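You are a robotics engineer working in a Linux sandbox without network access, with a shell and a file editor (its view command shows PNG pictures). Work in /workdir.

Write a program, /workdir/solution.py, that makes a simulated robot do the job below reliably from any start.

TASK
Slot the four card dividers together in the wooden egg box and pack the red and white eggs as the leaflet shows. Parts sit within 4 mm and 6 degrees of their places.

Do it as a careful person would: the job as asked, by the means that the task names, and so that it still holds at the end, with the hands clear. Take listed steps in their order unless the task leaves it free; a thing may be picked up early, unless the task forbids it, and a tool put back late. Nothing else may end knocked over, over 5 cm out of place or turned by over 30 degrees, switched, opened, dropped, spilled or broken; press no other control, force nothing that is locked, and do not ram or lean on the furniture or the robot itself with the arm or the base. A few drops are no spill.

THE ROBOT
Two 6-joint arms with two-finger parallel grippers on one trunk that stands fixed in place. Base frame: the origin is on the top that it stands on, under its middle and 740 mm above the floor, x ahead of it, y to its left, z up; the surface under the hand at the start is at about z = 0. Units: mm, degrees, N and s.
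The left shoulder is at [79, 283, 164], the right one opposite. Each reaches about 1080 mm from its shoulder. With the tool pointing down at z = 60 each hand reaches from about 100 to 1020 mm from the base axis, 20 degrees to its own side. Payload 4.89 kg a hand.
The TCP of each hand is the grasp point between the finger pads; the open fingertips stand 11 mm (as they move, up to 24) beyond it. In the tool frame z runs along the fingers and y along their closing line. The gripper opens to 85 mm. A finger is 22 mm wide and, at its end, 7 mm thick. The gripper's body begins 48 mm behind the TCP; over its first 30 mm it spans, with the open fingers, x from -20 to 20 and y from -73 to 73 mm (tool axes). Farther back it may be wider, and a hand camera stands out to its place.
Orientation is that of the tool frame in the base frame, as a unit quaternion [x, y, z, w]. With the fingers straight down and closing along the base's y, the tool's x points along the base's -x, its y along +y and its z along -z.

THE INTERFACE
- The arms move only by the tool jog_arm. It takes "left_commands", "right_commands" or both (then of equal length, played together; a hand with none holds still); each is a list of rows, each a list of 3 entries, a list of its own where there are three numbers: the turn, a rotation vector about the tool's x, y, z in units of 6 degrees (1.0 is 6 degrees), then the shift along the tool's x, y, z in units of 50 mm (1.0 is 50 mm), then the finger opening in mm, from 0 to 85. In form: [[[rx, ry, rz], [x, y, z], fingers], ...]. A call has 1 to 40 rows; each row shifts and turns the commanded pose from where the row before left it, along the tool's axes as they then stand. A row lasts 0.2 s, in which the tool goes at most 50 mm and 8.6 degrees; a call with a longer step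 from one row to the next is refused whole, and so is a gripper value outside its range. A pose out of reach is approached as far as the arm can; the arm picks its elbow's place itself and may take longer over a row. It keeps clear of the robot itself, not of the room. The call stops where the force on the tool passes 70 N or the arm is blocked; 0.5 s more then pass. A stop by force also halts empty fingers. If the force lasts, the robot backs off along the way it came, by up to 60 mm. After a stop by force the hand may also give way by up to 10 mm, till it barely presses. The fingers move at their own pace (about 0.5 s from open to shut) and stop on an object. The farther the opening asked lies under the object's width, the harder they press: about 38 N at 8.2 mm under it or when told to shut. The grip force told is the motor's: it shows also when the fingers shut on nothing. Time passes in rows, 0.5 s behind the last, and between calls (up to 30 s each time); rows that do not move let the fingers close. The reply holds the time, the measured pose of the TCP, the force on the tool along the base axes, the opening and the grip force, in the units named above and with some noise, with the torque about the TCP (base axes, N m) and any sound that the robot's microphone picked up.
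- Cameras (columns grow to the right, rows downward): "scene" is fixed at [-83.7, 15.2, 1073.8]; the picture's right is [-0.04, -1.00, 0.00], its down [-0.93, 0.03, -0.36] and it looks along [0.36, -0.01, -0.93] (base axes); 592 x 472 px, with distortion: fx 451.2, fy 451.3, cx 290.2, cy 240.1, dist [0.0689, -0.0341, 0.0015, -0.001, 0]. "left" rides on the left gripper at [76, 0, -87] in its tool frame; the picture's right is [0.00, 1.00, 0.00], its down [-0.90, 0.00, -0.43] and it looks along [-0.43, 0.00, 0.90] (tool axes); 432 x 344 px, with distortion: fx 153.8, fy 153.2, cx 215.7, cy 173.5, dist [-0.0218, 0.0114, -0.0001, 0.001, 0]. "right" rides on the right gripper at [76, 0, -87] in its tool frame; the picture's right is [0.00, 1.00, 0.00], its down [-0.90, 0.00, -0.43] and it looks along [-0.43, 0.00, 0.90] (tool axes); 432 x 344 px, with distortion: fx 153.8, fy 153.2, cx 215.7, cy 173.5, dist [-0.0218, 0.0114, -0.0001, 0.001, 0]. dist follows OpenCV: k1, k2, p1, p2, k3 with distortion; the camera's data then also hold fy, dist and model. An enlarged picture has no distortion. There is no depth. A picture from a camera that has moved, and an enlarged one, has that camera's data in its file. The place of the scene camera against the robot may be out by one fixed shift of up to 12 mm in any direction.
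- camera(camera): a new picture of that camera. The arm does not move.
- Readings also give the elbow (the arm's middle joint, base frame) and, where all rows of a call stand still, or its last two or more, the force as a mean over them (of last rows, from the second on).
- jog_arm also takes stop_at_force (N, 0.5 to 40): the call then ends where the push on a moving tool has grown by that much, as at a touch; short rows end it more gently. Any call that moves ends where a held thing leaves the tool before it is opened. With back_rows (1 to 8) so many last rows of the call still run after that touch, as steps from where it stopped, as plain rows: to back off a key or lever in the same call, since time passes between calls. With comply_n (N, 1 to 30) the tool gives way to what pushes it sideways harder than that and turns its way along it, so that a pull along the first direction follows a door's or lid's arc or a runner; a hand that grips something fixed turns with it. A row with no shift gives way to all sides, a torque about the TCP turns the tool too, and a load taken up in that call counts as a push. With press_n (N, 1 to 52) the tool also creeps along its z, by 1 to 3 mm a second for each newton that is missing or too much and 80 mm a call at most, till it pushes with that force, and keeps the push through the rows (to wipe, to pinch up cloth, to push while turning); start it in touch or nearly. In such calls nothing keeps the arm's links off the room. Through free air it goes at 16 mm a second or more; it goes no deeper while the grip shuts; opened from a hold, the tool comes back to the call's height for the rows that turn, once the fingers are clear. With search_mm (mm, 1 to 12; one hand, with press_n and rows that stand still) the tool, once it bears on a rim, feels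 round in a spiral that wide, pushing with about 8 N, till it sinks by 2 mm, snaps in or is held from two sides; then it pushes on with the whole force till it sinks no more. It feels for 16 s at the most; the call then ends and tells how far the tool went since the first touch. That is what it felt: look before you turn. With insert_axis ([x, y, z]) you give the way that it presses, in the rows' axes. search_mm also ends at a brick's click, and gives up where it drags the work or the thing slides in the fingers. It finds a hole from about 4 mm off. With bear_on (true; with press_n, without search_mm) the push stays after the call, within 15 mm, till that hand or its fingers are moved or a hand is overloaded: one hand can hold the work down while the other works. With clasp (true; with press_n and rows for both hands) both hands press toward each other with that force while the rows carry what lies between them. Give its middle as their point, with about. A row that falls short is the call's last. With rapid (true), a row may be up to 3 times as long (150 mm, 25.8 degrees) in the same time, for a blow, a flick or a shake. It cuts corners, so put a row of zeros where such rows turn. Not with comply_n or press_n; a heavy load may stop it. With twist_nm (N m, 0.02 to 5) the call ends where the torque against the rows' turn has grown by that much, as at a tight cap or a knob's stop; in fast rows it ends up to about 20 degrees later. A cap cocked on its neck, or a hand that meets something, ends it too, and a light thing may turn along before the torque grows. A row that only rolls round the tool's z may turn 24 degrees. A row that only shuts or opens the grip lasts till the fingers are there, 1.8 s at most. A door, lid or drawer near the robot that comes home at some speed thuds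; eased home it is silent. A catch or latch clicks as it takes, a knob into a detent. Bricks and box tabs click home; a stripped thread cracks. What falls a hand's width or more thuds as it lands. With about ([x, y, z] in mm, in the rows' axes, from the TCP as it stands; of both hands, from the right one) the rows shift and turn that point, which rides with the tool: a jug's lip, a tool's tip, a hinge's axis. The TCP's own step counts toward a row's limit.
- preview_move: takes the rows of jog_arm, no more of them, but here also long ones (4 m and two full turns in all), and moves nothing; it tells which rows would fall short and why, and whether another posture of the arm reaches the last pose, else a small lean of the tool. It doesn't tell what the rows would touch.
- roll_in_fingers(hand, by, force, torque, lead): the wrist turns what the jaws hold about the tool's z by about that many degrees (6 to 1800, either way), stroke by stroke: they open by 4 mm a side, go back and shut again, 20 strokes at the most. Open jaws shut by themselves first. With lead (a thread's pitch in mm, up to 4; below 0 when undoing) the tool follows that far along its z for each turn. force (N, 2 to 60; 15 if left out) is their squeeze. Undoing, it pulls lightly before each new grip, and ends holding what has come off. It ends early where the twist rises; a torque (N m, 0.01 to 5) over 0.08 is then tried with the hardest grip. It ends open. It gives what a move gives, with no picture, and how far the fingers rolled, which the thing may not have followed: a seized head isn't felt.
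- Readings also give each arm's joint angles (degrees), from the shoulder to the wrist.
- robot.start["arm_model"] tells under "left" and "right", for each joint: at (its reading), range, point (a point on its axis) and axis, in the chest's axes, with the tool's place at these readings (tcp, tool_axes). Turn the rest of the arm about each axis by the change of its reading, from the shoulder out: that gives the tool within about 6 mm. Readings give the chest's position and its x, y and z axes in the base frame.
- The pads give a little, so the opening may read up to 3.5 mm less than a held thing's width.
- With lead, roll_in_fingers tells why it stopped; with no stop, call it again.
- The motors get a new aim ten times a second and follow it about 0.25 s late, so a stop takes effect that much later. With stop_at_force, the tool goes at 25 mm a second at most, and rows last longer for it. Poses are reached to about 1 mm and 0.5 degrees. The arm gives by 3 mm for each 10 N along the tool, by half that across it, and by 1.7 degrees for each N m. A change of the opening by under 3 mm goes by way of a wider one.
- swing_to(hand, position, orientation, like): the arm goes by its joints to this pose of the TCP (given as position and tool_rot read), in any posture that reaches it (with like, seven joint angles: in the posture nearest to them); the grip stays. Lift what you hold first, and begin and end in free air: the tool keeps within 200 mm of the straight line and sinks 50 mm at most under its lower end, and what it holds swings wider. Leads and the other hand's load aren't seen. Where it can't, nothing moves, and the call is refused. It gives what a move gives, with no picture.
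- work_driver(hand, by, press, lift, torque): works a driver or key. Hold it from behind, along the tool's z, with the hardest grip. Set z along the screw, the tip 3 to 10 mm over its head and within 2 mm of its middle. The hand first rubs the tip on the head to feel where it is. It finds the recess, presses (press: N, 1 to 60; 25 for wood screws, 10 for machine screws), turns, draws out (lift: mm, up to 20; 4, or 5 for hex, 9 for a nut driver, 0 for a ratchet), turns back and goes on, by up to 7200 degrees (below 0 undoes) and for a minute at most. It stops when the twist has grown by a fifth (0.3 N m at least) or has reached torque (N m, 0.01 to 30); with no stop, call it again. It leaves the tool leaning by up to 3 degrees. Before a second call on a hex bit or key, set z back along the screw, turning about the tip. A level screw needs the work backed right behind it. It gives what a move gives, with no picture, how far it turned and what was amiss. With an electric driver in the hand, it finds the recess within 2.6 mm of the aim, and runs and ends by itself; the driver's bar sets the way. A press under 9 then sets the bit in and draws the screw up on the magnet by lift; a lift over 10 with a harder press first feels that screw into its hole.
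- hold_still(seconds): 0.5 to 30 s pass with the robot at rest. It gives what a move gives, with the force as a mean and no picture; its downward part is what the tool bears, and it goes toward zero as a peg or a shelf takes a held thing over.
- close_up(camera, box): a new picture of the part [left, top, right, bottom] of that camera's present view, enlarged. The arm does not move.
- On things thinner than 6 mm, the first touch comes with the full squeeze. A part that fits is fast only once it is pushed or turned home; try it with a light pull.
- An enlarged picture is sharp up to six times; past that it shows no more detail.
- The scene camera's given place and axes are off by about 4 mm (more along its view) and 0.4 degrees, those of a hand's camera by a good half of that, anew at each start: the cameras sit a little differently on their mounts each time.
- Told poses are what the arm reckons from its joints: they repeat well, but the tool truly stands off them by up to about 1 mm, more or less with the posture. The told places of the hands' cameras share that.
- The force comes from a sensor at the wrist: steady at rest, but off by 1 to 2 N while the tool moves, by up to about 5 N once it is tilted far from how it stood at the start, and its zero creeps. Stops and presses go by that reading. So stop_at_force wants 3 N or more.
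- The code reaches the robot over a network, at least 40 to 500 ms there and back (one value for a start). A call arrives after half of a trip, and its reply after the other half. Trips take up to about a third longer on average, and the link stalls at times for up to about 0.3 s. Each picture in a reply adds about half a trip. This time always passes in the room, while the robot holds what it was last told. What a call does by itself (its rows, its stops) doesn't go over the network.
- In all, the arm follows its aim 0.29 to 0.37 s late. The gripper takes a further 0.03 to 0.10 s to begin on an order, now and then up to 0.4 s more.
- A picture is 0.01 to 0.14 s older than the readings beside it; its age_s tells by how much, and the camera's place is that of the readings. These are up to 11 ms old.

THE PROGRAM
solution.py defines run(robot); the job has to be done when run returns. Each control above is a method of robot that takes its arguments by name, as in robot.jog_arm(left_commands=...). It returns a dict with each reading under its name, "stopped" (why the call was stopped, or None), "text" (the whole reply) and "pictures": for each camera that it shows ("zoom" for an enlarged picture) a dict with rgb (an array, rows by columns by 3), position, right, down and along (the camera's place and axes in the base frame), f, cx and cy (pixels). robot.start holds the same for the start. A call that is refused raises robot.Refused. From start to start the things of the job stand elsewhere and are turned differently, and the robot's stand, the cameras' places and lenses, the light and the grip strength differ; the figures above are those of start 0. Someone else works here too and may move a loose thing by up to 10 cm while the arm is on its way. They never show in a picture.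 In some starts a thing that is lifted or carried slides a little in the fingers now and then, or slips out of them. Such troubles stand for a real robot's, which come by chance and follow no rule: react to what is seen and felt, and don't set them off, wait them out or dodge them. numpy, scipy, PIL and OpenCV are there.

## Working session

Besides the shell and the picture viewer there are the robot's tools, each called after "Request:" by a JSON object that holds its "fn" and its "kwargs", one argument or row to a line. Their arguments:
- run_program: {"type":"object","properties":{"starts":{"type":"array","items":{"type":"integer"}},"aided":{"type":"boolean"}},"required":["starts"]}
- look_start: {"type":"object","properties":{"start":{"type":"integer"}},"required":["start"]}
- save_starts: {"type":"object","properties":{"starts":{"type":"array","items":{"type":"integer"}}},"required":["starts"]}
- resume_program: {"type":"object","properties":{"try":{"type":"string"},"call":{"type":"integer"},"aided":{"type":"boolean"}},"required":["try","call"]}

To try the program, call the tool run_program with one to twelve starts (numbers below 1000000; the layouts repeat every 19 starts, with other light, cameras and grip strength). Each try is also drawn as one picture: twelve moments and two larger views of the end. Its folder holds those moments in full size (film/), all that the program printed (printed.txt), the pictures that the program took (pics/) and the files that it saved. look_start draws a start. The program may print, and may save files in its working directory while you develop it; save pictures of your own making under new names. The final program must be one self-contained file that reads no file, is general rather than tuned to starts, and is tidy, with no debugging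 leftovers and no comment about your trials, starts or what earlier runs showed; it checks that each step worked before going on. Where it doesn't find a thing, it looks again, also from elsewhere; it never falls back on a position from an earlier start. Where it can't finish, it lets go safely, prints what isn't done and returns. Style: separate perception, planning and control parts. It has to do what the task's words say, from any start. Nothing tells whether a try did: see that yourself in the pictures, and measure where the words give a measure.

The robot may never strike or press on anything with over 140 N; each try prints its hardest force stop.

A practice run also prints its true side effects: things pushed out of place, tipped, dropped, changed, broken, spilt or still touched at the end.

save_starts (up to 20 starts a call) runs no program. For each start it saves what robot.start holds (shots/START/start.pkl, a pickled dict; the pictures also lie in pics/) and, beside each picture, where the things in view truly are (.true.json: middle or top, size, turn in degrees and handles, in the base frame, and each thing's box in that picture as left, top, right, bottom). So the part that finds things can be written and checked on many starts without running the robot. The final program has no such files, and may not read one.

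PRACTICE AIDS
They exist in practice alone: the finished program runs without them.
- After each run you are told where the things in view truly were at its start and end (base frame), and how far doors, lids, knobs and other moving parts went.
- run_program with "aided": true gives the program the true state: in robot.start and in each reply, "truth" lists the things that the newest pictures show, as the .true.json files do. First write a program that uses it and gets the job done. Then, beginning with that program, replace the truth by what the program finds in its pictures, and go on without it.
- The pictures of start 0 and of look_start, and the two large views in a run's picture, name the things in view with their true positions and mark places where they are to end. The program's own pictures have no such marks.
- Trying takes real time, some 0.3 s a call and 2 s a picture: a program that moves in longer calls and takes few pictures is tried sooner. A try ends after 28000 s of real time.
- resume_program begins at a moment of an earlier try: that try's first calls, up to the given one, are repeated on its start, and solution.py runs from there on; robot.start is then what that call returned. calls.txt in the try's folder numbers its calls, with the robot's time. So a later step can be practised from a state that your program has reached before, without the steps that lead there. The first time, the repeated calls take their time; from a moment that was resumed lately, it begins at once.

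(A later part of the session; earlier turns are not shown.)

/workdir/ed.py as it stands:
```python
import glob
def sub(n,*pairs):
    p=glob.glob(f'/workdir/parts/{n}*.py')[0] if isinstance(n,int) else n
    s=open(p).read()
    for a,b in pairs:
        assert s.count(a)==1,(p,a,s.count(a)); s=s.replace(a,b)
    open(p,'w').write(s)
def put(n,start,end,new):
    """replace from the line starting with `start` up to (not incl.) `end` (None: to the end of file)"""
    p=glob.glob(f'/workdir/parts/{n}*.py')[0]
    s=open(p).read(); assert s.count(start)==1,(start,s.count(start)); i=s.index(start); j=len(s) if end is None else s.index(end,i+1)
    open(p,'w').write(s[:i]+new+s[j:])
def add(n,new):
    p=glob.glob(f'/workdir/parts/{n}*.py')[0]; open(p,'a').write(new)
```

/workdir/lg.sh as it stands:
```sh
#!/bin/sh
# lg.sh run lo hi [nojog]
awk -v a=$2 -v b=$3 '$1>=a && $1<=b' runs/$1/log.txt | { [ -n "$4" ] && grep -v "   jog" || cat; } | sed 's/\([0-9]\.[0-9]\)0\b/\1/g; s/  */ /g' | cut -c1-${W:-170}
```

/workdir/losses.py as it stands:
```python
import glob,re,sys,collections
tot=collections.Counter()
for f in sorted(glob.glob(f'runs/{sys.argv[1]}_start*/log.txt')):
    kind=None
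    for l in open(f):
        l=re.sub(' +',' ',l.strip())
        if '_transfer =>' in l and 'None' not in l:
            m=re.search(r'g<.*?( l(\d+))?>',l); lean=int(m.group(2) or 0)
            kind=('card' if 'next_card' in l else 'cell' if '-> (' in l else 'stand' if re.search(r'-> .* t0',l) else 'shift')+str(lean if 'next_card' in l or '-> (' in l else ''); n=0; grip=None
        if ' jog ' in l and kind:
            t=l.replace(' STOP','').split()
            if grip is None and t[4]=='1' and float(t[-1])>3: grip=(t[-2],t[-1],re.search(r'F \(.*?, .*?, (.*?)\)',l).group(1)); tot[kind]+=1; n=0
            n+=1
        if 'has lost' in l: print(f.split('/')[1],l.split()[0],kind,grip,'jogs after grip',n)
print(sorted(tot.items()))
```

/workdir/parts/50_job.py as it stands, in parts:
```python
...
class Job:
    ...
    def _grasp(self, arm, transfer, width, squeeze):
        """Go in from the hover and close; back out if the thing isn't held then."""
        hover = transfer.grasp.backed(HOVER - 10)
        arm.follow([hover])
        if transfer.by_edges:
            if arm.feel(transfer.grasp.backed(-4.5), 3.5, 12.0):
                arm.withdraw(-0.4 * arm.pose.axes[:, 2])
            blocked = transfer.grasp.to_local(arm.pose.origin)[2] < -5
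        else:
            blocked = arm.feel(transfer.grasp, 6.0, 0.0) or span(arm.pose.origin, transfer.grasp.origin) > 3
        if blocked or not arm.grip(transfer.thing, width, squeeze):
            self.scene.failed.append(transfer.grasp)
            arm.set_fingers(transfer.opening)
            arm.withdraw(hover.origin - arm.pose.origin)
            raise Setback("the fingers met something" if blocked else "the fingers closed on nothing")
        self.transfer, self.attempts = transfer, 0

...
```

Request:
{"fn": "run_program", "kwargs": {
  "starts": [87,88,89,90,91,92,93,94,95,96,97,98]
}}

```text
start 87: the program ran to its end; ended at 543 s after 367 calls; force stops 0; side effects: none; picture: runs/023_start87/film.png
truly, at the start (base frame, mm): wooden egg box middle [301.0, 102.0, 21.0], turned -87.0 degrees; card divider middle [241.0, 340.0, 22.0], turned -97.0 degrees; card divider middle [282.0, 335.0, 22.0], turned -97.0 degrees; card divider middle [324.0, 330.0, 22.0], turned -97.0 degrees; card divider middle [366.0, 324.0, 22.0], turned -97.0 degrees; red salted egg middle [154.0, -152.0, 29.0], turned 112.0 degrees; red salted egg middle [248.0, -137.0, 33.0], turned 91.0 degrees; red salted egg middle [463.0, -70.0, 20.0], turned 98.0 degrees; red salted egg middle [123.0, -13.0, 29.0], turned 14.0 degrees; red salted egg middle [126.0, 162.0, 29.0], turned -95.0 degrees; white boiled egg middle [184.0, -278.0, 29.0], turned -4.0 degrees; white boiled egg middle [313.0, -287.0, 29.0], turned -76.0 degrees; white boiled egg middle [387.0, -300.0, 29.0], turned 174.0 degrees; white boiled egg middle [526.0, -263.0, 29.0], turned -111.0 degrees; egg leaflet middle [598.0, 36.0, 133.0], turned -92.0 degrees; pulp egg tray middle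 [318.0, -135.0, 8.0], turned -89.0 degrees
truly, at the end (base frame, mm): wooden egg box middle [301.0, 102.0, 21.0], turned -87.0 degrees; card divider middle [275.0, 100.0, 28.0], turned -87.0 degrees; card divider middle [303.0, 76.0, 28.0], turned -177.0 degrees; card divider middle [327.0, 103.0, 28.0], turned -87.0 degrees; card divider middle [300.0, 128.0, 28.0], turned -177.0 degrees; red salted egg middle [247.0, 150.0, 43.0], turned 153.0 degrees; red salted egg middle [351.0, 156.0, 43.0], turned 176.0 degrees; red salted egg middle [251.0, 47.0, 43.0], turned 18.0 degrees; red salted egg middle [355.0, 53.0, 43.0], turned 179.0 degrees; red salted egg middle [301.0, 103.0, 43.0], turned -76.0 degrees; white boiled egg middle [303.0, 50.0, 43.0], turned 95.0 degrees; white boiled egg middle [353.0, 104.0, 43.0], turned -73.0 degrees; white boiled egg middle [299.0, 153.0, 43.0], turned -53.0 degrees; white boiled egg middle [250.0, 100.0, 43.0], turned -19.0 degrees; yellow t-shirt middle [343.0, -437.0, 32.0], its own corners (two of the hem, then the upper outer ends) [[347.0, -516.0, 1.0], [339.0, -444.0, 1.0], [441.0, -388.0, 1.0], [266.0, -492.0, 1.0]], the middle of its top edge [365.0, -353.0, 5.0], 21% lying open; divider block middle [303.0, 332.0, 8.0], turned -97.0 degrees
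 367  543.2 The dividers are slotted and the eggs packed. cpu 52 wall 757

start 88: the program ran to its end; ended at 701 s after 431 calls; force stops 0; side effects: none; picture: runs/023_start88/film.png
truly, at the start (base frame, mm): wooden egg box middle [302.0, 90.0, 21.0], turned -90.0 degrees; card divider middle [244.0, 317.0, 22.0], turned -76.0 degrees; card divider middle [285.0, 327.0, 22.0], turned -76.0 degrees; card divider middle [326.0, 337.0, 22.0], turned -76.0 degrees; card divider middle [367.0, 346.0, 22.0], turned -76.0 degrees; red salted egg middle [171.0, -78.0, 29.0], turned -21.0 degrees; red salted egg middle [246.0, -326.0, 29.0], turned -94.0 degrees; red salted egg middle [164.0, 35.0, 29.0], turned 53.0 degrees; red salted egg middle [481.0, -219.0, 21.0], turned 73.0 degrees; red salted egg middle [418.0, -11.0, 20.0], turned -179.0 degrees; white boiled egg middle [540.0, -136.0, 29.0], turned -36.0 degrees; white boiled egg middle [447.0, 28.0, 29.0], turned 82.0 degrees; white boiled egg middle [162.0, -148.0, 29.0], turned 83.0 degrees; white boiled egg middle [563.0, -293.0, 29.0], turned -26.0 degrees; egg leaflet middle [608.0, 189.0, 133.0], turned -94.0 degrees; pulp egg tray middle [312.0, -155.0, 8.0], turned -90.0 degrees
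truly, at the end (base frame, mm): wooden egg box middle [302.0, 90.0, 21.0], turned -90.0 degrees; card divider middle [277.0, 90.0, 28.0], turned -90.0 degrees; card divider middle [303.0, 64.0, 28.0], turned 180.0 degrees; card divider middle [328.0, 90.0, 28.0], turned -90.0 degrees; card divider middle [303.0, 116.0, 28.0], turned 180.0 degrees; red salted egg middle [354.0, 38.0, 43.0], turned -9.0 degrees; red salted egg middle [251.0, 142.0, 43.0], turned 9.0 degrees; red salted egg middle [355.0, 142.0, 43.0], turned 117.0 degrees; red salted egg middle [302.0, 90.0, 43.0], turned -107.0 degrees; red salted egg middle [250.0, 38.0, 43.0], turned -42.0 degrees; white boiled egg middle [354.0, 90.0, 43.0], turned -65.0 degrees; white boiled egg middle [303.0, 39.0, 43.0], turned 88.0 degrees; white boiled egg middle [302.0, 142.0, 43.0], turned 169.0 degrees; white boiled egg middle [250.0, 90.0, 43.0], turned 83.0 degrees; egg leaflet middle [608.0, 189.0, 133.0], turned -94.0 degrees; yellow t-shirt middle [343.0, -437.0, 32.0], its own corners (two of the hem, then the upper outer ends) [[347.0, -516.0, 1.0], [339.0, -444.0, 1.0], [441.0, -388.0, 1.0], [266.0, -492.0, 1.0]], the middle of its top edge [365.0, -353.0, 5.0], 21% lying open
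 156  210.6 Looking again: an egg isn't where it was.
 431  701.0 The dividers are slotted and the eggs packed. cpu 92 wall 925

start 89: the program ran to its end; ended at 579 s after 402 calls; force stops 0; side effects: none; picture: runs/023_start89/film.png
truly, at the start (base frame, mm): 
truly, at the end (base frame, mm): wooden egg box middle [302.0, 90.0, 21.0], turned -90.0 degrees; card divider middle [275.0, 90.0, 28.0], turned -90.0 degrees; card divider middle [302.0, 64.0, 28.0], turned -180.0 degrees; card divider middle [327.0, 90.0, 28.0], turned -90.0 degrees; card divider middle [302.0, 115.0, 28.0], turned 180.0 degrees; red salted egg middle [303.0, 90.0, 43.0], turned -153.0 degrees; red salted egg middle [353.0, 141.0, 43.0], turned 83.0 degrees; red salted egg middle [353.0, 38.0, 43.0], turned -99.0 degrees; red salted egg middle [251.0, 142.0, 43.0], turned 136.0 degrees; red salted egg middle [250.0, 38.0, 43.0], turned 172.0 degrees; white boiled egg middle [354.0, 90.0, 43.0], turned 125.0 degrees; white boiled egg middle [302.0, 142.0, 43.0], turned 42.0 degrees; white boiled egg middle [302.0, 38.0, 43.0], turned -74.0 degrees; white boiled egg middle [250.0, 90.0, 43.0], turned -168.0 degrees; yellow t-shirt middle [342.0, -437.0, 31.0], its own corners (two of the hem, then the upper outer ends) [[347.0, -516.0, 1.0], [339.0, -444.0, 1.0], [441.0, -388.0, 1.0], [266.0, -492.0, 1.0]], the middle of its top edge [366.0, -353.0, 5.0], 21% lying open
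 141  190.8 Looking again: the left hand has lost what it held.
 402  579.1 The dividers are slotted and the eggs packed. cpu 51 wall 816

start 90: the program ran to its end; ended at 634 s after 421 calls; force stops 0; side effects: none; picture: runs/023_start90/film.png
truly, at the start (base frame, mm): 
truly, at the end (base frame, mm): wooden egg box middle [289.0, 20.0, 21.0], turned -86.0 degrees; card divider middle [263.0, 18.0, 28.0], turned -86.0 degrees; card divider middle [291.0, -6.0, 28.0], turned -176.0 degrees; card divider middle [315.0, 21.0, 28.0], turned -86.0 degrees; card divider middle [287.0, 45.0, 28.0], turned -176.0 degrees; red salted egg middle [235.0, 68.0, 43.0], turned -158.0 degrees; red salted egg middle [336.0, 75.0, 43.0], turned 167.0 degrees; red salted egg middle [345.0, -29.0, 43.0], turned 176.0 degrees; red salted egg middle [241.0, -35.0, 43.0], turned -103.0 degrees; red salted egg middle [289.0, 19.0, 43.0], turned 147.0 degrees; white boiled egg middle [340.0, 23.0, 43.0], turned -114.0 degrees; white boiled egg middle [293.0, -32.0, 43.0], turned 67.0 degrees; white boiled egg middle [286.0, 72.0, 43.0], turned -163.0 degrees; white boiled egg middle [238.0, 16.0, 43.0], turned 83.0 degrees; yellow t-shirt middle [341.0, -537.0, 30.0], its own corners (two of the hem, then the upper outer ends) [[347.0, -616.0, 1.0], [339.0, -544.0, 1.0], [441.0, -488.0, 1.0], [266.0, -592.0, 1.0]], the middle of its top edge [365.0, -453.0, 5.0], 20% lying open
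 219  302.0 !! (right hand out of reach, approached as far as the arm can: row 10 (row 10: the arm would meet the robot's body; short by 5.0 mm an)
 221  304.9 Looking again: the fingers met something.
 421  633.6 The dividers are slotted and the eggs packed. cpu 57 wall 879

start 91: the program ran to its end; ended at 611 s after 353 calls; force stops 0; side effects: none; picture: runs/023_start91/film.png
truly, at the start (base frame, mm): 
truly, at the end (base frame, mm): wooden egg box middle [285.0, -28.0, 21.0], turned 169.0 degrees; card divider middle [281.0, -54.0, 28.0], turned 169.0 degrees; card divider middle [260.0, -24.0, 28.0], turned -101.0 degrees; card divider middle [291.0, -3.0, 28.0], turned 169.0 degrees; card divider middle [311.0, -33.0, 28.0], turned -101.0 degrees; red salted egg middle [226.0, -69.0, 43.0], turned 12.0 degrees; red salted egg middle [244.0, 31.0, 43.0], turned 124.0 degrees; red salted egg middle [327.0, -88.0, 43.0], turned -110.0 degrees; red salted egg middle [345.0, 13.0, 43.0], turned -111.0 degrees; red salted egg middle [286.0, -28.0, 43.0], turned 65.0 degrees; white boiled egg middle [295.0, 23.0, 43.0], turned -76.0 degrees; white boiled egg middle [276.0, -78.0, 43.0], turned -18.0 degrees; white boiled egg middle [337.0, -37.0, 43.0], turned -20.0 degrees; white boiled egg middle [235.0, -18.0, 43.0], turned 52.0 degrees; yellow t-shirt middle [343.0, -537.0, 32.0], its own corners (two of the hem, then the upper outer ends) [[347.0, -616.0, 1.0], [339.0, -544.0, 1.0], [441.0, -488.0, 1.0], [266.0, -592.0, 1.0]], the middle of its top edge [365.0, -453.0, 5.0], 21% lying open
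 353  611.2 The dividers are slotted and the eggs packed. cpu 40 wall 785

start 92: the program ran to its end; ended at 629 s after 358 calls; force stops 0; side effects: none; picture: runs/023_start92/film.png
truly, at the start (base frame, mm): wooden egg box middle [281.0, 27.0, 21.0], turned -90.0 degrees; card divider middle [187.0, 275.0, 22.0], turned -90.0 degrees; card divider middle [229.0, 275.0, 22.0], turned -90.0 degrees; card divider middle [271.0, 275.0, 22.0], turned -90.0 degrees; card divider middle [313.0, 275.0, 22.0], turned -90.0 degrees; red salted egg middle [401.0, -194.0, 29.0], turned 66.0 degrees; red salted egg middle [401.0, -300.0, 29.0], turned 114.0 degrees; red salted egg middle [226.0, -388.0, 29.0], turned -124.0 degrees; red salted egg middle [126.0, -134.0, 29.0], turned 151.0 degrees; red salted egg middle [418.0, -1.0, 29.0], turned 67.0 degrees; white boiled egg middle [82.0, -278.0, 29.0], turned 69.0 degrees; white boiled egg middle [89.0, 16.0, 29.0], turned -141.0 degrees; white boiled egg middle [330.0, -134.0, 33.0], turned -92.0 degrees; white boiled egg middle [332.0, -275.0, 33.0], turned 90.0 degrees; egg leaflet middle [566.0, 64.0, 133.0], turned -88.0 degrees; pulp egg tray middle [262.0, -205.0, 8.0], turned -90.0 degrees
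truly, at the end (base frame, mm): wooden egg box middle [281.0, 27.0, 21.0], turned -90.0 degrees; card divider middle [255.0, 27.0, 28.0], turned -90.0 degrees; card divider middle [282.0, 1.0, 28.0], turned -180.0 degrees; card divider middle [307.0, 28.0, 28.0], turned -89.0 degrees; card divider middle [281.0, 53.0, 28.0], turned -180.0 degrees; red salted egg middle [282.0, 27.0, 43.0], turned 143.0 degrees; red salted egg middle [230.0, -25.0, 43.0], turned 136.0 degrees; red salted egg middle [334.0, -24.0, 43.0], turned -13.0 degrees; red salted egg middle [332.0, 79.0, 43.0], turned -162.0 degrees; red salted egg middle [229.0, 79.0, 43.0], turned 164.0 degrees; white boiled egg middle [333.0, 28.0, 43.0], turned 151.0 degrees; white boiled egg middle [280.0, -25.0, 43.0], turned -154.0 degrees; white boiled egg middle [281.0, 79.0, 43.0], turned -99.0 degrees; white boiled egg middle [229.0, 27.0, 43.0], turned -152.0 degrees; yellow t-shirt middle [292.0, -487.0, 31.0], its own corners (two of the hem, then the upper outer ends) [[297.0, -566.0, 1.0], [289.0, -494.0, 1.0], [391.0, -438.0, 1.0], [216.0, -542.0, 1.0]], the middle of its top edge [315.0, -403.0, 5.0], 21% lying open
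 358  629.2 The dividers are slotted and the eggs packed. cpu 43 wall 880

start 93: the program ran to its end; ended at 558 s after 364 calls; force stops 0; side effects: none; picture: runs/023_start93/film.png
truly, at the start (base frame, mm): 
truly, at the end (base frame, mm): 
 364  558.0 The dividers are slotted and the eggs packed. cpu 46 wall 748

start 94: the program ran to its end; ended at 574 s after 390 calls; force stops 0; side effects: none; picture: runs/023_start94/film.png
truly, at the start (base frame, mm): wooden egg box middle [315.0, 16.0, 21.0], turned -89.0 degrees; card divider middle [239.0, 225.0, 22.0], turned -90.0 degrees; card divider middle [281.0, 225.0, 22.0], turned -90.0 degrees; card divider middle [323.0, 225.0, 22.0], turned -90.0 degrees; card divider middle [365.0, 225.0, 22.0], turned -90.0 degrees; red salted egg middle [152.0, 40.0, 29.0], turned 155.0 degrees; red salted egg middle [357.0, -224.0, 33.0], turned 95.0 degrees; red salted egg middle [145.0, -301.0, 29.0], turned -145.0 degrees; red salted egg middle [219.0, -425.0, 29.0], turned -78.0 degrees; red salted egg middle [124.0, -129.0, 29.0], turned 157.0 degrees; white boiled egg middle [447.0, -254.0, 29.0], turned 30.0 degrees; white boiled egg middle [430.0, -138.0, 29.0], turned -75.0 degrees; white boiled egg middle [352.0, -150.0, 33.0], turned -142.0 degrees; white boiled egg middle [147.0, -211.0, 20.0], turned -86.0 degrees; egg leaflet middle [620.0, -47.0, 133.0], turned -91.0 degrees; divider block middle [302.0, 225.0, 8.0], turned -90.0 degrees
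truly, at the end (base frame, mm): wooden egg box middle [316.0, 16.0, 21.0], turned -89.0 degrees; card divider middle [290.0, 16.0, 28.0], turned -89.0 degrees; card divider middle [316.0, -9.0, 28.0], turned -179.0 degrees; card divider middle [342.0, 16.0, 28.0], turned -89.0 degrees; card divider middle [315.0, 42.0, 28.0], turned -179.0 degrees; red salted egg middle [368.0, -34.0, 43.0], turned 63.0 degrees; red salted egg middle [264.0, 67.0, 43.0], turned -80.0 degrees; red salted egg middle [264.0, -36.0, 43.0], turned -91.0 degrees; red salted egg middle [316.0, 16.0, 43.0], turned -98.0 degrees; red salted egg middle [368.0, 68.0, 43.0], turned 53.0 degrees; white boiled egg middle [264.0, 16.0, 43.0], turned 129.0 degrees; white boiled egg middle [367.0, 18.0, 43.0], turned -112.0 degrees; white boiled egg middle [315.0, 69.0, 43.0], turned -13.0 degrees; white boiled egg middle [316.0, -35.0, 43.0], turned -55.0 degrees; yellow t-shirt middle [343.0, -537.0, 32.0], its own corners (two of the hem, then the upper outer ends) [[347.0, -616.0, 1.0], [339.0, -544.0, 1.0], [441.0, -488.0, 1.0], [266.0, -592.0, 1.0]], the middle of its top edge [365.0, -453.0, 5.0], 21% lying open
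 390  574.4 The dividers are slotted and the eggs packed. cpu 55 wall 806

start 95: the program ran to its end; ended at 761 s after 428 calls; force stops 0; side effects: none; picture: runs/023_start95/film.png
truly, at the start (base frame, mm): 
truly, at the end (base frame, mm): 
 291  512.8 !! (stopped in row 8 (right hand): the held thing left the tool; the commanded pose is now the measured one)
 292  514.1 Looking again: the right hand has lost what it held.
 331  581.5 !! (stopped in row 4 (right hand): the held thing left the tool; the commanded pose is now the measured one)
 332  583.2 Looking again: the right hand has lost what it held.
 428  760.6 The dividers are slotted and the eggs packed. cpu 67 wall 960

start 96: the program ran to its end; ended at 822 s after 430 calls; force stops 0; side effects: none; picture: runs/023_start96/film.png
truly, at the start (base frame, mm): wooden egg box middle [252.0, 40.0, 21.0], turned -90.0 degrees; card divider middle [187.0, 287.0, 22.0], turned -75.0 degrees; card divider middle [227.0, 298.0, 22.0], turned -75.0 degrees; card divider middle [268.0, 308.0, 22.0], turned -75.0 degrees; card divider middle [309.0, 319.0, 22.0], turned -75.0 degrees; red salted egg middle [422.0, 24.0, 29.0], turned -2.0 degrees; red salted egg middle [106.0, -142.0, 29.0], turned -134.0 degrees; red salted egg middle [44.0, -258.0, 23.0], turned -9.0 degrees; red salted egg middle [413.0, -132.0, 29.0], turned -127.0 degrees; red salted egg middle [449.0, -243.0, 29.0], turned 93.0 degrees; white boiled egg middle [103.0, -214.0, 29.0], turned 8.0 degrees; white boiled egg middle [118.0, 11.0, 29.0], turned -30.0 degrees; white boiled egg middle [431.0, -204.0, 21.0], turned -89.0 degrees; white boiled egg middle [338.0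, -84.0, 29.0], turned -93.0 degrees; egg leaflet middle [567.0, 67.0, 133.0], turned -89.0 degrees; yellow t-shirt middle [293.0, -487.0, 32.0], its own corners (two of the hem, then the upper outer ends) [[298.0, -566.0, 1.0], [289.0, -494.0, 1.0], [391.0, -437.0, 1.0], [216.0, -542.0, 1.0]], the middle of its top edge [315.0, -403.0, 5.0], 21% lying open
truly, at the end (base frame, mm): wooden egg box middle [252.0, 40.0, 21.0], turned -90.0 degrees; card divider middle [227.0, 40.0, 28.0], turned -90.0 degrees; card divider middle [253.0, 14.0, 28.0], turned -180.0 degrees; card divider middle [279.0, 40.0, 28.0], turned -90.0 degrees; card divider middle [253.0, 66.0, 28.0], turned -180.0 degrees; red salted egg middle [200.0, -12.0, 43.0], turned 16.0 degrees; red salted egg middle [304.0, -12.0, 43.0], turned 168.0 degrees; red salted egg middle [253.0, 40.0, 43.0], turned 16.0 degrees; red salted egg middle [304.0, 91.0, 43.0], turned -150.0 degrees; red salted egg middle [201.0, 92.0, 43.0], turned 136.0 degrees; white boiled egg middle [201.0, 40.0, 43.0], turned 63.0 degrees; white boiled egg middle [304.0, 40.0, 43.0], turned -19.0 degrees; white boiled egg middle [252.0, -12.0, 43.0], turned -27.0 degrees; white boiled egg middle [253.0, 92.0, 43.0], turned -112.0 degrees; yellow t-shirt middle [293.0, -487.0, 32.0], its own corners (two of the hem, then the upper outer ends) [[298.0, -566.0, 1.0], [289.0, -494.0, 1.0], [391.0, -437.0, 1.0], [216.0, -542.0, 1.0]], the middle of its top edge [315.0, -403.0, 5.0], 21% lying open
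 430  821.3 The dividers are slotted and the eggs packed. cpu 57 wall 1078

start 97: the program ran to its end; ended at 534 s after 361 calls; force stops 0; side effects: none; picture: runs/023_start97/film.png
truly, at the start (base frame, mm): 
truly, at the end (base frame, mm): wooden egg box middle [326.0, 95.0, 21.0], turned -113.0 degrees; card divider middle [302.0, 105.0, 28.0], turned -113.0 degrees; card divider middle [316.0, 70.0, 28.0], turned 157.0 degrees; card divider middle [350.0, 84.0, 28.0], turned -113.0 degrees; card divider middle [336.0, 118.0, 28.0], turned 157.0 degrees; red salted egg middle [353.0, 27.0, 43.0], turned -99.0 degrees; red salted egg middle [299.0, 162.0, 43.0], turned -135.0 degrees; red salted egg middle [259.0, 67.0, 43.0], turned -124.0 degrees; red salted egg middle [393.0, 121.0, 43.0], turned 95.0 degrees; red salted egg middle [327.0, 95.0, 43.0], turned 127.0 degrees; white boiled egg middle [346.0, 142.0, 43.0], turned 158.0 degrees; white boiled egg middle [305.0, 47.0, 43.0], turned -131.0 degrees; white boiled egg middle [279.0, 115.0, 43.0], turned -134.0 degrees; white boiled egg middle [374.0, 75.0, 43.0], turned -120.0 degrees; yellow t-shirt middle [343.0, -437.0, 32.0], its own corners (two of the hem, then the upper outer ends) [[348.0, -516.0, 1.0], [339.0, -444.0, 1.0], [441.0, -387.0, 1.0], [266.0, -492.0, 1.0]], the middle of its top edge [365.0, -353.0, 5.0], 21% lying open; egg leaflet middle [620.0, 127.0, 133.0], turned -88.0 degrees
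 361  534.2 The dividers are slotted and the eggs packed. cpu 47 wall 723

start 98: the program ran to its end; ended at 591 s after 359 calls; force stops 0; side effects: none; picture: runs/023_start98/film.png
truly, at the start (base frame, mm): 
truly, at the end (base frame, mm): wooden egg box middle [339.0, 12.0, 21.0], turned -4.0 degrees; card divider middle [338.0, -14.0, 28.0], turned 176.0 degrees; card divider middle [313.0, 13.0, 28.0], turned -94.0 degrees; card divider middle [340.0, 37.0, 28.0], turned 176.0 degrees; card divider middle [365.0, 10.0, 28.0], turned -94.0 degrees; red salted egg middle [387.0, -42.0, 43.0], turned 92.0 degrees; red salted egg middle [292.0, 67.0, 43.0], turned 48.0 degrees; red salted egg middle [283.0, -37.0, 43.0], turned -144.0 degrees; red salted egg middle [394.0, 60.0, 43.0], turned -34.0 degrees; red salted egg middle [340.0, 11.0, 43.0], turned -92.0 degrees; white boiled egg middle [392.0, 9.0, 43.0], turned -25.0 degrees; white boiled egg middle [287.0, 15.0, 43.0], turned -24.0 degrees; white boiled egg middle [342.0, 64.0, 43.0], turned 142.0 degrees; white boiled egg middle [335.0, -40.0, 43.0], turned 177.0 degrees; yellow t-shirt middle [343.0, -537.0, 32.0], its own corners (two of the hem, then the upper outer ends) [[348.0, -616.0, 1.0], [339.0, -544.0, 1.0], [441.0, -487.0, 1.0], [266.0, -592.0, 1.0]], the middle of its top edge [365.0, -453.0, 5.0], 21% lying open
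 359  590.9 The dividers are slotted and the eggs packed. cpu 43 wall 833
```

```bash
cd /workdir; python3 t3.py 023 | head -4; W=190 ./lg.sh 023_start90 212 240 | grep -v "measure_egg.*None" | head -32; W=150 ./lg.sh 023_start88 150 166 n | head -16; python3 losses.py 023; python3 -c "
import cv2,numpy as np
cv2.imwrite('tmp/o.png',np.vstack([cv2.imread(f'runs/023_start{n}/film.png')[600:] for n in (93,95)]))"
```

```text
023 placed [0.7 1.4 1.7 5.6] final [0.8 1.2 1.6 1.9] z [-17.    0.5   1.3   2.3   3.4]
   5.6 023_start95  336 [-4.4  3.4] [-16.2   4.6] -17.0 t0  r  (0.80, -0.60, -0.50)  STOP
   2.1 023_start95  354 [-2.  -0.6] [-0.4 -0.3] 1.4 t5  r  (0.70, -0.30, 0.10)  STOP
   2.0 023_start98  211 [ 1.9 -0.1] [1.1 0.7] 0.3 t2  r  (0.40, 0.90, 0.90)  STOP
 212 287.1 jog r 1 (290.5, 20.8, 64.7) F (0.8, 0.4, 0.6) M (-0.05, 0.14, -0.02) 49.9 0.1 
 213 289.2 jog r 7 (290.3, 20.4, 120.2) F (0.5, 0.4, -0.1) M (-0.05, 0.06, -0.03) 49.9 0.1 
 214 289.2 measure_egg R[290.1 20.5 44.1] t2 b50 14.18 => R[289.7 19.8 44.5] t0
 214 289.2 # take_egg
 214 289.2 next_egg_transfer => right R[ 236.9 -407.7 28.3] t0 g<[ 239.9 -407.5 49. ] y4.2 l8> o62 -> (1, 1) c69
 216 297.6 jog r 32 (249.3, -407.0, 102.7) F (0.1, 0.4, 0.3) M (-0.05, 0.01, 0.03) 62.9 0.1 
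 217 297.6 measure_egg R[ 236.9 -407.7 28.3] t0 0.0 => R[ 236. -407.2 29.9] t0
 218 299.2 jog r 2 (246.4, -406.9, 92.9) F (0.0, 0.2, 0.4) M (-0.04, -0.01, 0.01) 62.9 0.1 
 219 302.0 jog r 11 6.0 (241.0, -407.6, 53.5) F (0.1, 0.7, 0.2) M (-0.09, 0.03, 0.02) 62.9 0.0 
 219 302.0 !! (right hand out of reach, approached as far as the arm can: row 10 (row 10: the arm would meet the robot's body; short by 5.0 mm an)
 220 302.9 jog r 1 (240.9, -407.5, 53.5) F (0.2, 0.4, 0.1) M (-0.08, 0.03, -0.01) 62.9 0.1 
 221 304.9 jog r 6 (245.5, -406.7, 94.1) F (-0.1, 0.4, -0.3) M (-0.06, -0.01, 0.0) 62.9 0.1 
 221 304.9 Looking again: the fingers met something.
 221 304.9 # survey
 223 311.0 jog r 26 (340.3, -169.4, 442.4) F (0.2, 0.1, 0.2) M (0.01, 0.0, -0.02) 62.9 0.0 
 224 311.0 search_box => <[289.5 17.8 0. ] y5.0>
 225 311.0 measure_egg W[ 459.1 -248.1 29. ] t0 0.0 => W[ 458.9 -248.8 30.2] t0
 226 311.0 measure_egg W[ 435.7 -330.2 29. ] t0 0.0 => W[ 435.3 -330.8 30. ] t0
 227 311.0 measure_egg R[ 235. -408. 26.] t0 0.0 => R[ 236.8 -407.4 28.3] t0
 227 311.0 # take_egg
 227 311.0 next_egg_transfer => left R[ 236.8 -407.4 28.3] t0 g<[ 236.8 -407.3 48.4] y80.7> o62 -> (1, 1) c114 [1.9s]
 229 318.3 jog r 9 (420.3, -329.9, 560.6) F (0.0, 0.8, 0.2) M (-0.11, -0.02, -0.01) 62.9 0.1 
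 231 323.9 jog l 23 (238.4, -408.2, 105.3) F (-0.8, -0.4, -1.2) M (0.07, -0.11, 0.02) 62.3 0.0 
 232 323.9 measure_egg R[ 236.8 -407.4 28.3] t0 0.0 => R[ 236.7 -406.9 29.9] t0
 234 325.8 jog l 2 (238.3, -409.2, 104.3) F (-1.0, -0.4, -0.4) M (0.06, -0.14, 0.01) 62.3 0.2 
 235 326.9 jog l 2 (237.7, -407.8, 95.5) F (-0.7, -0.3, -0.9) M (0.03, -0.1, 0.02) 62.3 0.0 
 236 329.8 jog l 11 6.0 (237.6, -408.1, 50.2) F (-1.2, -0.1, -0.5) M (0.01, -0.18, 0.02) 62.3 0.0 
 237 331.0 jog l 1 (237.6, -408.1, 50.6) F (-0.2, -0.8, -0.3) M (0.13, -0.07, 0.0) 40.3 16.5 
 238 331.9 jog l 1 (237.6, -408.1, 50.6) F (-0.3, -0.8, -0.4) M (0.13, -0.07, 0.01) 40.3 16.0 
 239 333.6 jog l 5 (237.3, -408.0, 64.4) F (-1.2, -0.8, -1.1) M (0.12, -0.18, 0.0) 40.3 16.2 
 239 333.6 # set_egg_down left
 153 208.1 measure_egg R[170.8 -78.6 29. ] t0 0.0 => None
 153 208.1 measure_egg R[170.8 -78.6 29. ] t0 0.0 => None
 156 210.6 measure_egg R[170.8 -78.6 29. ] t0 0.0 => None
 156 210.6 measure_egg R[170.8 -78.6 29. ] t0 0.0 => None
 156 210.6 Looking again: an egg isn't where it was.
 156 210.6 # survey
 159 214.1 search_box => <[299.4 87.4 0. ] y1.0>
 160 214.1 measure_egg R[91. -3. 26.] t0 0.0 => R[90.8 -1. 20.5] t114 b138
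 161 214.1 measure_egg W[274. 84. 26.] t0 14.18 => None
 162 214.1 measure_egg W[274. 33. 26.] t0 14.18 => None
 163 214.1 measure_egg W[277. 138. 26.] t0 14.18 => None
 164 214.1 measure_egg W[328. 138. 26.] t0 14.18 => None
 165 214.1 measure_egg W[328. 36. 26.] t0 14.18 => None
 166 214.1 measure_egg W[331. 87. 26.] t0 14.18 => None
 166 214.1 # take_egg
 166 214.1 next_egg_transfer => right R[163.4 34.3 29. ] t0 g<[163.4 34.3 49.1] y160.8> o62 -> (-1, 1) c14
023_start89 141 card10 ('2.70', '25.50', '0.50') jogs after grip 5
023_start95 292 cell0 ('42.40', '30.70', '0.20') jogs after grip 5
023_start95 332 cell0 ('40.40', '20.70', '0.40') jogs after grip 7
[('card0', 37), ('card1', 1), ('card10', 7), ('card20', 2), ('card30', 2), ('cell0', 100), ('cell8', 10), ('shift', 10), ('stand', 21)]
```

View /workdir/tmp/o.png

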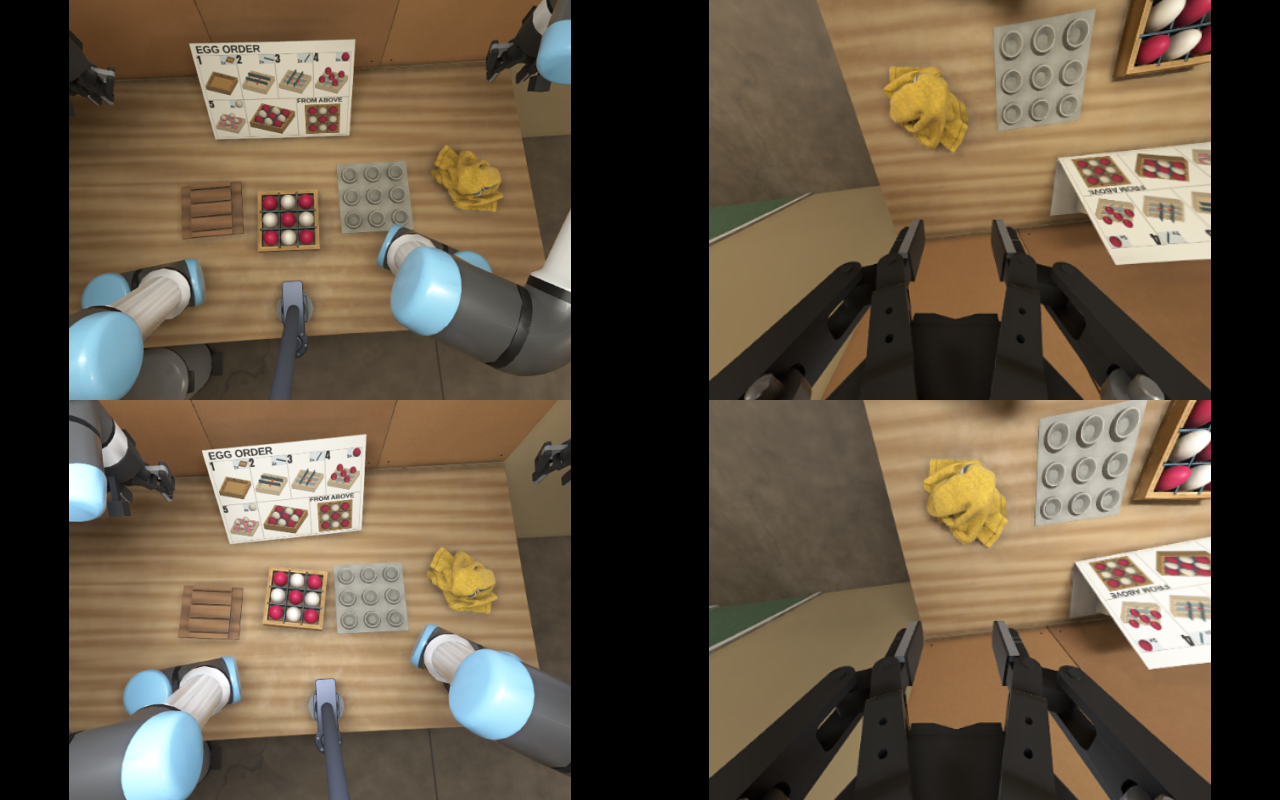

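```bash
cd /workdir && python3 - <<'E'
from ed import *
sub(50,('"the fingers met something" if blocked','"the fingers didn\'t get there" if blocked'))
E
sed -n 1,152p parts/10_geometry.py; sed -n 204,238p parts/10_geometry.py; cat parts/24_room.py; cat build.sh
```

```text
"""Slot four card dividers into the wooden egg box and pack the eggs as the leaflet shows.

The file has five parts: geometry, perception, planning, control and the job itself.
Lengths are in mm, forces in N and angles in degrees; places are in the base frame.
"""
import itertools
from contextlib import suppress
from dataclasses import dataclass, field, replace

import cv2
import numpy as np
from scipy import ndimage
from scipy.optimize import least_squares
from scipy.spatial.distance import cdist
from scipy.spatial.transform import Rotation

# =============================================================================
# Geometry
# =============================================================================

UP = np.array([0.0, 0.0, 1.0])

BOX_OUTER, BOX_INNER = 88.5, 76.5       # half widths
BOX_FLOOR, BOX_RIM = 14.0, 42.0         # heights
GROOVE_OFFSET, GROOVE_HALF_WIDTH = 26.0, 2.0
CELL_PITCH = 52.0

CARD_HALF_LENGTH, CARD_HEIGHT, CARD_THICKNESS = 80.5, 28.0, 3.0
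CARD_HALF_SIZE = np.array([CARD_HALF_LENGTH, CARD_THICKNESS / 2, CARD_HEIGHT / 2])
RACK_CARD_TOP, RACK_HEIGHT = 36.0, 16.0

EGG_HALF_LENGTH, EGG_RADIUS, EGG_TAPER = 29.0, 22.0, 0.12
TRAY_PLATE, TRAY_CUPS = 4.0, 16.0       # heights

LEAFLET_WIDTH, LEAFLET_LENGTH, LEAFLET_LEAN, LEAFLET_DEPTH = 420.0, 297.0, 28.0, 193.0

PAD_HALF_WIDTH = 11.0
CAMERA_IN_TOOL = np.array([76.0, 0.0, -87.0])


def unit(v):
    return v / np.maximum(np.linalg.norm(v, axis=-1, keepdims=True), 1e-9)


def dot(a, b):
    return np.einsum("...i,...i->...", a, b)


def span(a, b):
    return float(np.linalg.norm(np.subtract(a, b)))


def heading(angle):
    """The level unit vector at this angle from the base's x."""
    return np.array([np.cos(np.radians(angle)), np.sin(np.radians(angle)), 0.0])


def bearing(v):
    return float(np.degrees(np.arctan2(v[1], v[0])))


def wrap(angle, period=360.0):
    return (angle + period / 2) % period - period / 2


def angle_between(a, b):
    return float(np.degrees(np.arccos(np.clip(unit(a) @ unit(b), -1, 1))))


def turn(rotation_vector):
    return Rotation.from_rotvec(rotation_vector, degrees=True).as_matrix()


def turn_vector(matrix):
    return Rotation.from_matrix(matrix).as_rotvec(degrees=True)


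def turn_onto(a, b):
    """The shortest rotation that takes direction a to direction b."""
    return turn(unit(np.cross(a, b)) * angle_between(a, b))


def pointing_down(yaw, pitch=0.0):
    """Tool axes with the fingers down; the hand camera then looks toward heading(yaw)."""
    return turn(UP * yaw) @ np.diag([-1.0, 1.0, -1.0]) @ turn([0.0, pitch, 0.0])


def fingertip_reach(opening):
    """How far the fingertips stand beyond the TCP."""
    return float(np.interp(opening, [0, 20, 42, 60, 73, 85], [24.5, 24.3, 22.3, 19.0, 15.5, 11.0]))


def grid(xs, ys, z=0.0):
    x, y = np.meshgrid(xs, ys, indexing="ij")
    return np.stack([x, y, np.full(x.shape, z)], axis=-1)


def block_corners(xs, ys, zs):
    return np.array(list(itertools.product(xs, ys, zs)), float)


@dataclass(frozen=True, eq=False)
class Pose:
    """A frame: its origin, and its axes as the columns of a matrix."""
    origin: np.ndarray
    axes: np.ndarray

    @staticmethod
    def level(x, y, yaw, z=0.0):
        return Pose(np.array([x, y, z], float), turn(UP * yaw))

    @property
    def yaw(self):
        return bearing(self.axes[:, 0])

    def to_world(self, points):
        return np.asarray(points, float) @ self.axes.T + self.origin

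    def to_local(self, points):
        return (np.asarray(points, float) - self.origin) @ self.axes

    def shifted(self, shift):
        return Pose(self.origin + shift, self.axes)

    def backed(self, distance):
        """Drawn back along its own z."""
        return self.shifted(-distance * self.axes[:, 2])

    def turn_to(self, other):
        return turn_vector(self.axes.T @ other.axes)

    def toward(self, other, share):
        return Pose(self.origin + share * (other.origin - self.origin), self.axes @ turn(share * self.turn_to(other)))

    def inverse(self):
        return Pose(-self.origin @ self.axes, self.axes.T)

    def __matmul__(self, other):
        return Pose(self.to_world(other.origin), self.axes @ other.axes)


def _egg_spheres():
    """The egg as a row of inscribed spheres: places along its axis, and radii."""
    t = np.cos(np.linspace(0, np.pi, 400))
    height, radius = EGG_HALF_LENGTH * t, EGG_RADIUS * np.sqrt(1 - t * t) * (1 - EGG_TAPER * t)
    places = np.linspace(-10.0, 17.0, 19)
    return places, np.hypot(height - places[:, None], radius).min(axis=1)


EGG_SPHERE_PLACES, EGG_SPHERE_RADII = _egg_spheres()


        """The normal of its upper face."""
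        return self.pose.axes[:, 1] * (1 if self.pose.axes[2, 1] > 0 else -1)

    @property
    def corners(self):
        """With a margin all round."""
        return (self.pose @ CARD_MIDDLE).to_world(block_corners(*np.outer(CARD_HALF_SIZE + 2.5, [-1, 1])))

    @property
    def spheres(self):
        points = block_corners(np.linspace(-75, 75, 16), [0], [-6, 6 - CARD_HEIGHT])
        return np.column_stack([self.pose.to_world(points), np.full(len(points), 6.0)])

    def moved(self, pose):
        return replace(self, pose=pose @ self.pose)


# In the box's frame: the places of the two lower and the two upper cards, and the egg cells.
GROOVES = [Pose.level(0, 0, yaw, BOX_RIM) @ Pose.level(0, side * GROOVE_OFFSET, 0)
           for yaw in (0, 90) for side in (1, -1)]
CELLS = list(itertools.product((-1, 0, 1), repeat=2))
HALF_TURN = Pose.level(0, 0, 180)
CARD_MIDDLE = Pose.level(0, 0, 0, -CARD_HEIGHT / 2)


def cell_centre(box, cell):
    """Where the middle of an egg lies that stands in this cell."""
    return box.to_world([CELL_PITCH * cell[0], CELL_PITCH * cell[1], BOX_FLOOR + EGG_HALF_LENGTH])


def rim_corners(box, margin):
    sides = [-BOX_OUTER - margin, BOX_OUTER + margin]
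    return box.to_world(block_corners(sides, sides, [BOX_RIM]))


# =============================================================================
# Perception: the leaflet, the tray and the cloth
# =============================================================================

MAP_STEP = 3.0
MAP_POINTS = grid(np.arange(*WORK_X, MAP_STEP), np.arange(*WORK_Y, MAP_STEP))
PLAN_MIDDLE, PLAN_PITCH = (67.0, -128.0), 31.5      # the leaflet's view from above, up and along the sheet


def sheet_frame(leaflet):
    """Axes in the printed face: x up the sheet from the middle of its lower edge, y along that edge."""
    return leaflet @ Pose(np.zeros(3), turn([0.0, LEAFLET_LEAN - 90.0, 0.0]))


def leaflet_corners(leaflet):
    sides = [-LEAFLET_WIDTH / 2 - 4, LEAFLET_WIDTH / 2 + 4]
    return np.concatenate([sheet_frame(leaflet).to_world(block_corners([0, LEAFLET_LENGTH], sides, [0])),
                           leaflet.to_world(block_corners([LEAFLET_DEPTH], sides, [0]))])


def find_leaflet(views):
    """A level frame at the middle of the leaflet's lower edge, from its bright margin."""
    half = LEAFLET_WIDTH / 2
    border = [((0, y), (1, 0)) for y in np.linspace(10 - half, half - 10, 24)]
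    border += [((LEAFLET_LENGTH, y), (-1, 0)) for y in np.linspace(10 - half, half - 10, 8)]
    border += [((x, side * half), (0, -side)) for x in np.linspace(10, LEAFLET_LENGTH - 10, 14) for side in (1, -1)]
    places, inward = (np.pad(np.array(column, float), ((0, 0), (0, 1))) for column in zip(*border))

    def best_of(xs, ys, yaws, gap):
        origins = grid(xs, ys).reshape(-1, 1, 3)
        results = []
        for yaw in yaws:
            sheet = sheet_frame(Pose.level(0, 0, yaw))
            steps = [view.sample(origins + sheet.to_world(places + gap * inward))[..., 2]
                     - view.sample(origins + sheet.to_world(places - gap * inward))[..., 2] for view in views]
            score = np.nan_to_num(seen_mean(np.clip(np.hstack(steps) / 0.5, -1, 1), 1, 0.35))
            results.append((score.max(), *origins[score.argmax(), 0, :2], yaw))
        return max(results)

    _, x, y, yaw = best_of(np.arange(330.0, 680.0, 8.0), np.arange(-520.0, 450.0, 10.0), range(-36, 37, 3), 9.0)
    near = np.arange(-12.0, 12.1, 1.5)
    score, x, y, yaw = best_of(x + near, y + near, yaw + np.arange(-3.0, 3.1, 0.5), 3.0)
    return Pose.level(x, y, yaw) if score > 0.45 else None


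def read_plan(view, leaflet):
    """The colours in the leaflet's view from above, by (ahead, left) cell; None if they aren't plain."""
    patch = grid(np.linspace(-6, 6, 5), np.linspace(-6, 6, 5)).reshape(1, -1, 3)
    middles = np.array([[*(np.array(PLAN_MIDDLE) + PLAN_PITCH * np.array(cell)), 0.0] for cell in CELLS])
    sheet = sheet_frame(leaflet)
    around = view.sample(sheet.to_world(grid(*(np.linspace(-60, 60, 41) + middle for middle in PLAN_MIDDLE))))
    if np.isfinite(around).mean() < 0.7:
        return None
    paper = np.nanpercentile(coolness(around), 85)
    best_score, best = 0.7, None
    for shift in grid(np.arange(-9.0, 9.1, 1.5), np.arange(-9.0, 9.1, 1.5)).reshape(-1, 3):
        logs = view.sample(sheet.to_world(middles[:, None] + patch + shift))
        red = (redness(logs) > 0.3).mean(axis=1)
        white = ((redness(logs) < 0.15) & (coolness(logs) > paper - 0.3)).mean(axis=1)
        if np.maximum(red, white).min() > best_score:
            best_score = np.maximum(red, white).min()
            best = {cell: "red" if r > w else "white" for cell, r, w in zip(CELLS, red, white)}
    return best


def _large_patches(mask, least_area):
    count, labels, stats, _ = cv2.connectedComponentsWithStats(mask)
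    return [labels == k for k in range(1, count) if stats[k, cv2.CC_STAT_AREA] * MAP_STEP ** 2 > least_area]


def find_clutter(view, leaflet, box):
    """Masks, on the table map, of the grey tray and the yellow cloth."""
    logs = view.sample(MAP_POINTS + UP * TRAY_PLATE) - view.table_colour()
    in_front = leaflet.to_local(MAP_POINTS)
    in_front = (in_front[..., 0] < -8) | (np.abs(in_front[..., 1]) > LEAFLET_WIDTH / 2 + 90)
    grey = cv2.morphologyEx(((coolness(logs) > 0.22) & in_front).astype(np.uint8), cv2.MORPH_OPEN, disc(2))
    tray = np.zeros(grey.shape, np.uint8)
    cores = _large_patches(cv2.morphologyEx(ndimage.binary_fill_holes(grey).astype(np.uint8), cv2.MORPH_OPEN,
                                            disc(33 / MAP_STEP)), 15000)
    for core in cores:
        middle, size, angle = cv2.minAreaRect(cv2.findNonZero(core.astype(np.uint8)))
        cv2.fillConvexPoly(tray, np.round(cv2.boxPoints((middle, size, angle))).astype(np.int32), 1)

    logs = view.sample(MAP_POINTS + UP * 12) - view.table_colour()
    outside_box = np.abs(box.to_local(MAP_POINTS)[..., :2]).max(axis=-1) > BOX_OUTER + 25
    yellow = ((logs[..., 1] - logs[..., 2] > 0.3) & outside_box).astype(np.uint8)
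    yellow = cv2.morphologyEx(cv2.morphologyEx(yellow, cv2.MORPH_OPEN, disc(1)), cv2.MORPH_CLOSE, disc(4))
    cloth = np.zeros(yellow.shape, bool)
    for patch in _large_patches(yellow, 2500):
        cloth |= ndimage.binary_fill_holes(patch)
    return tray > 0, cloth


#!/bin/sh
# ./build.sh -> final solution.py ; ./build.sh debug [extra.py] -> with the recorder
cd /workdir && cat parts/*.py > solution.py
[ "$1" = debug ] && cat debug.py $2 >> solution.py
python3 -c "import solution" && wc -l solution.py
```

```bash
cd /workdir && ./build.sh debug
```

```text
2671 solution.py
```

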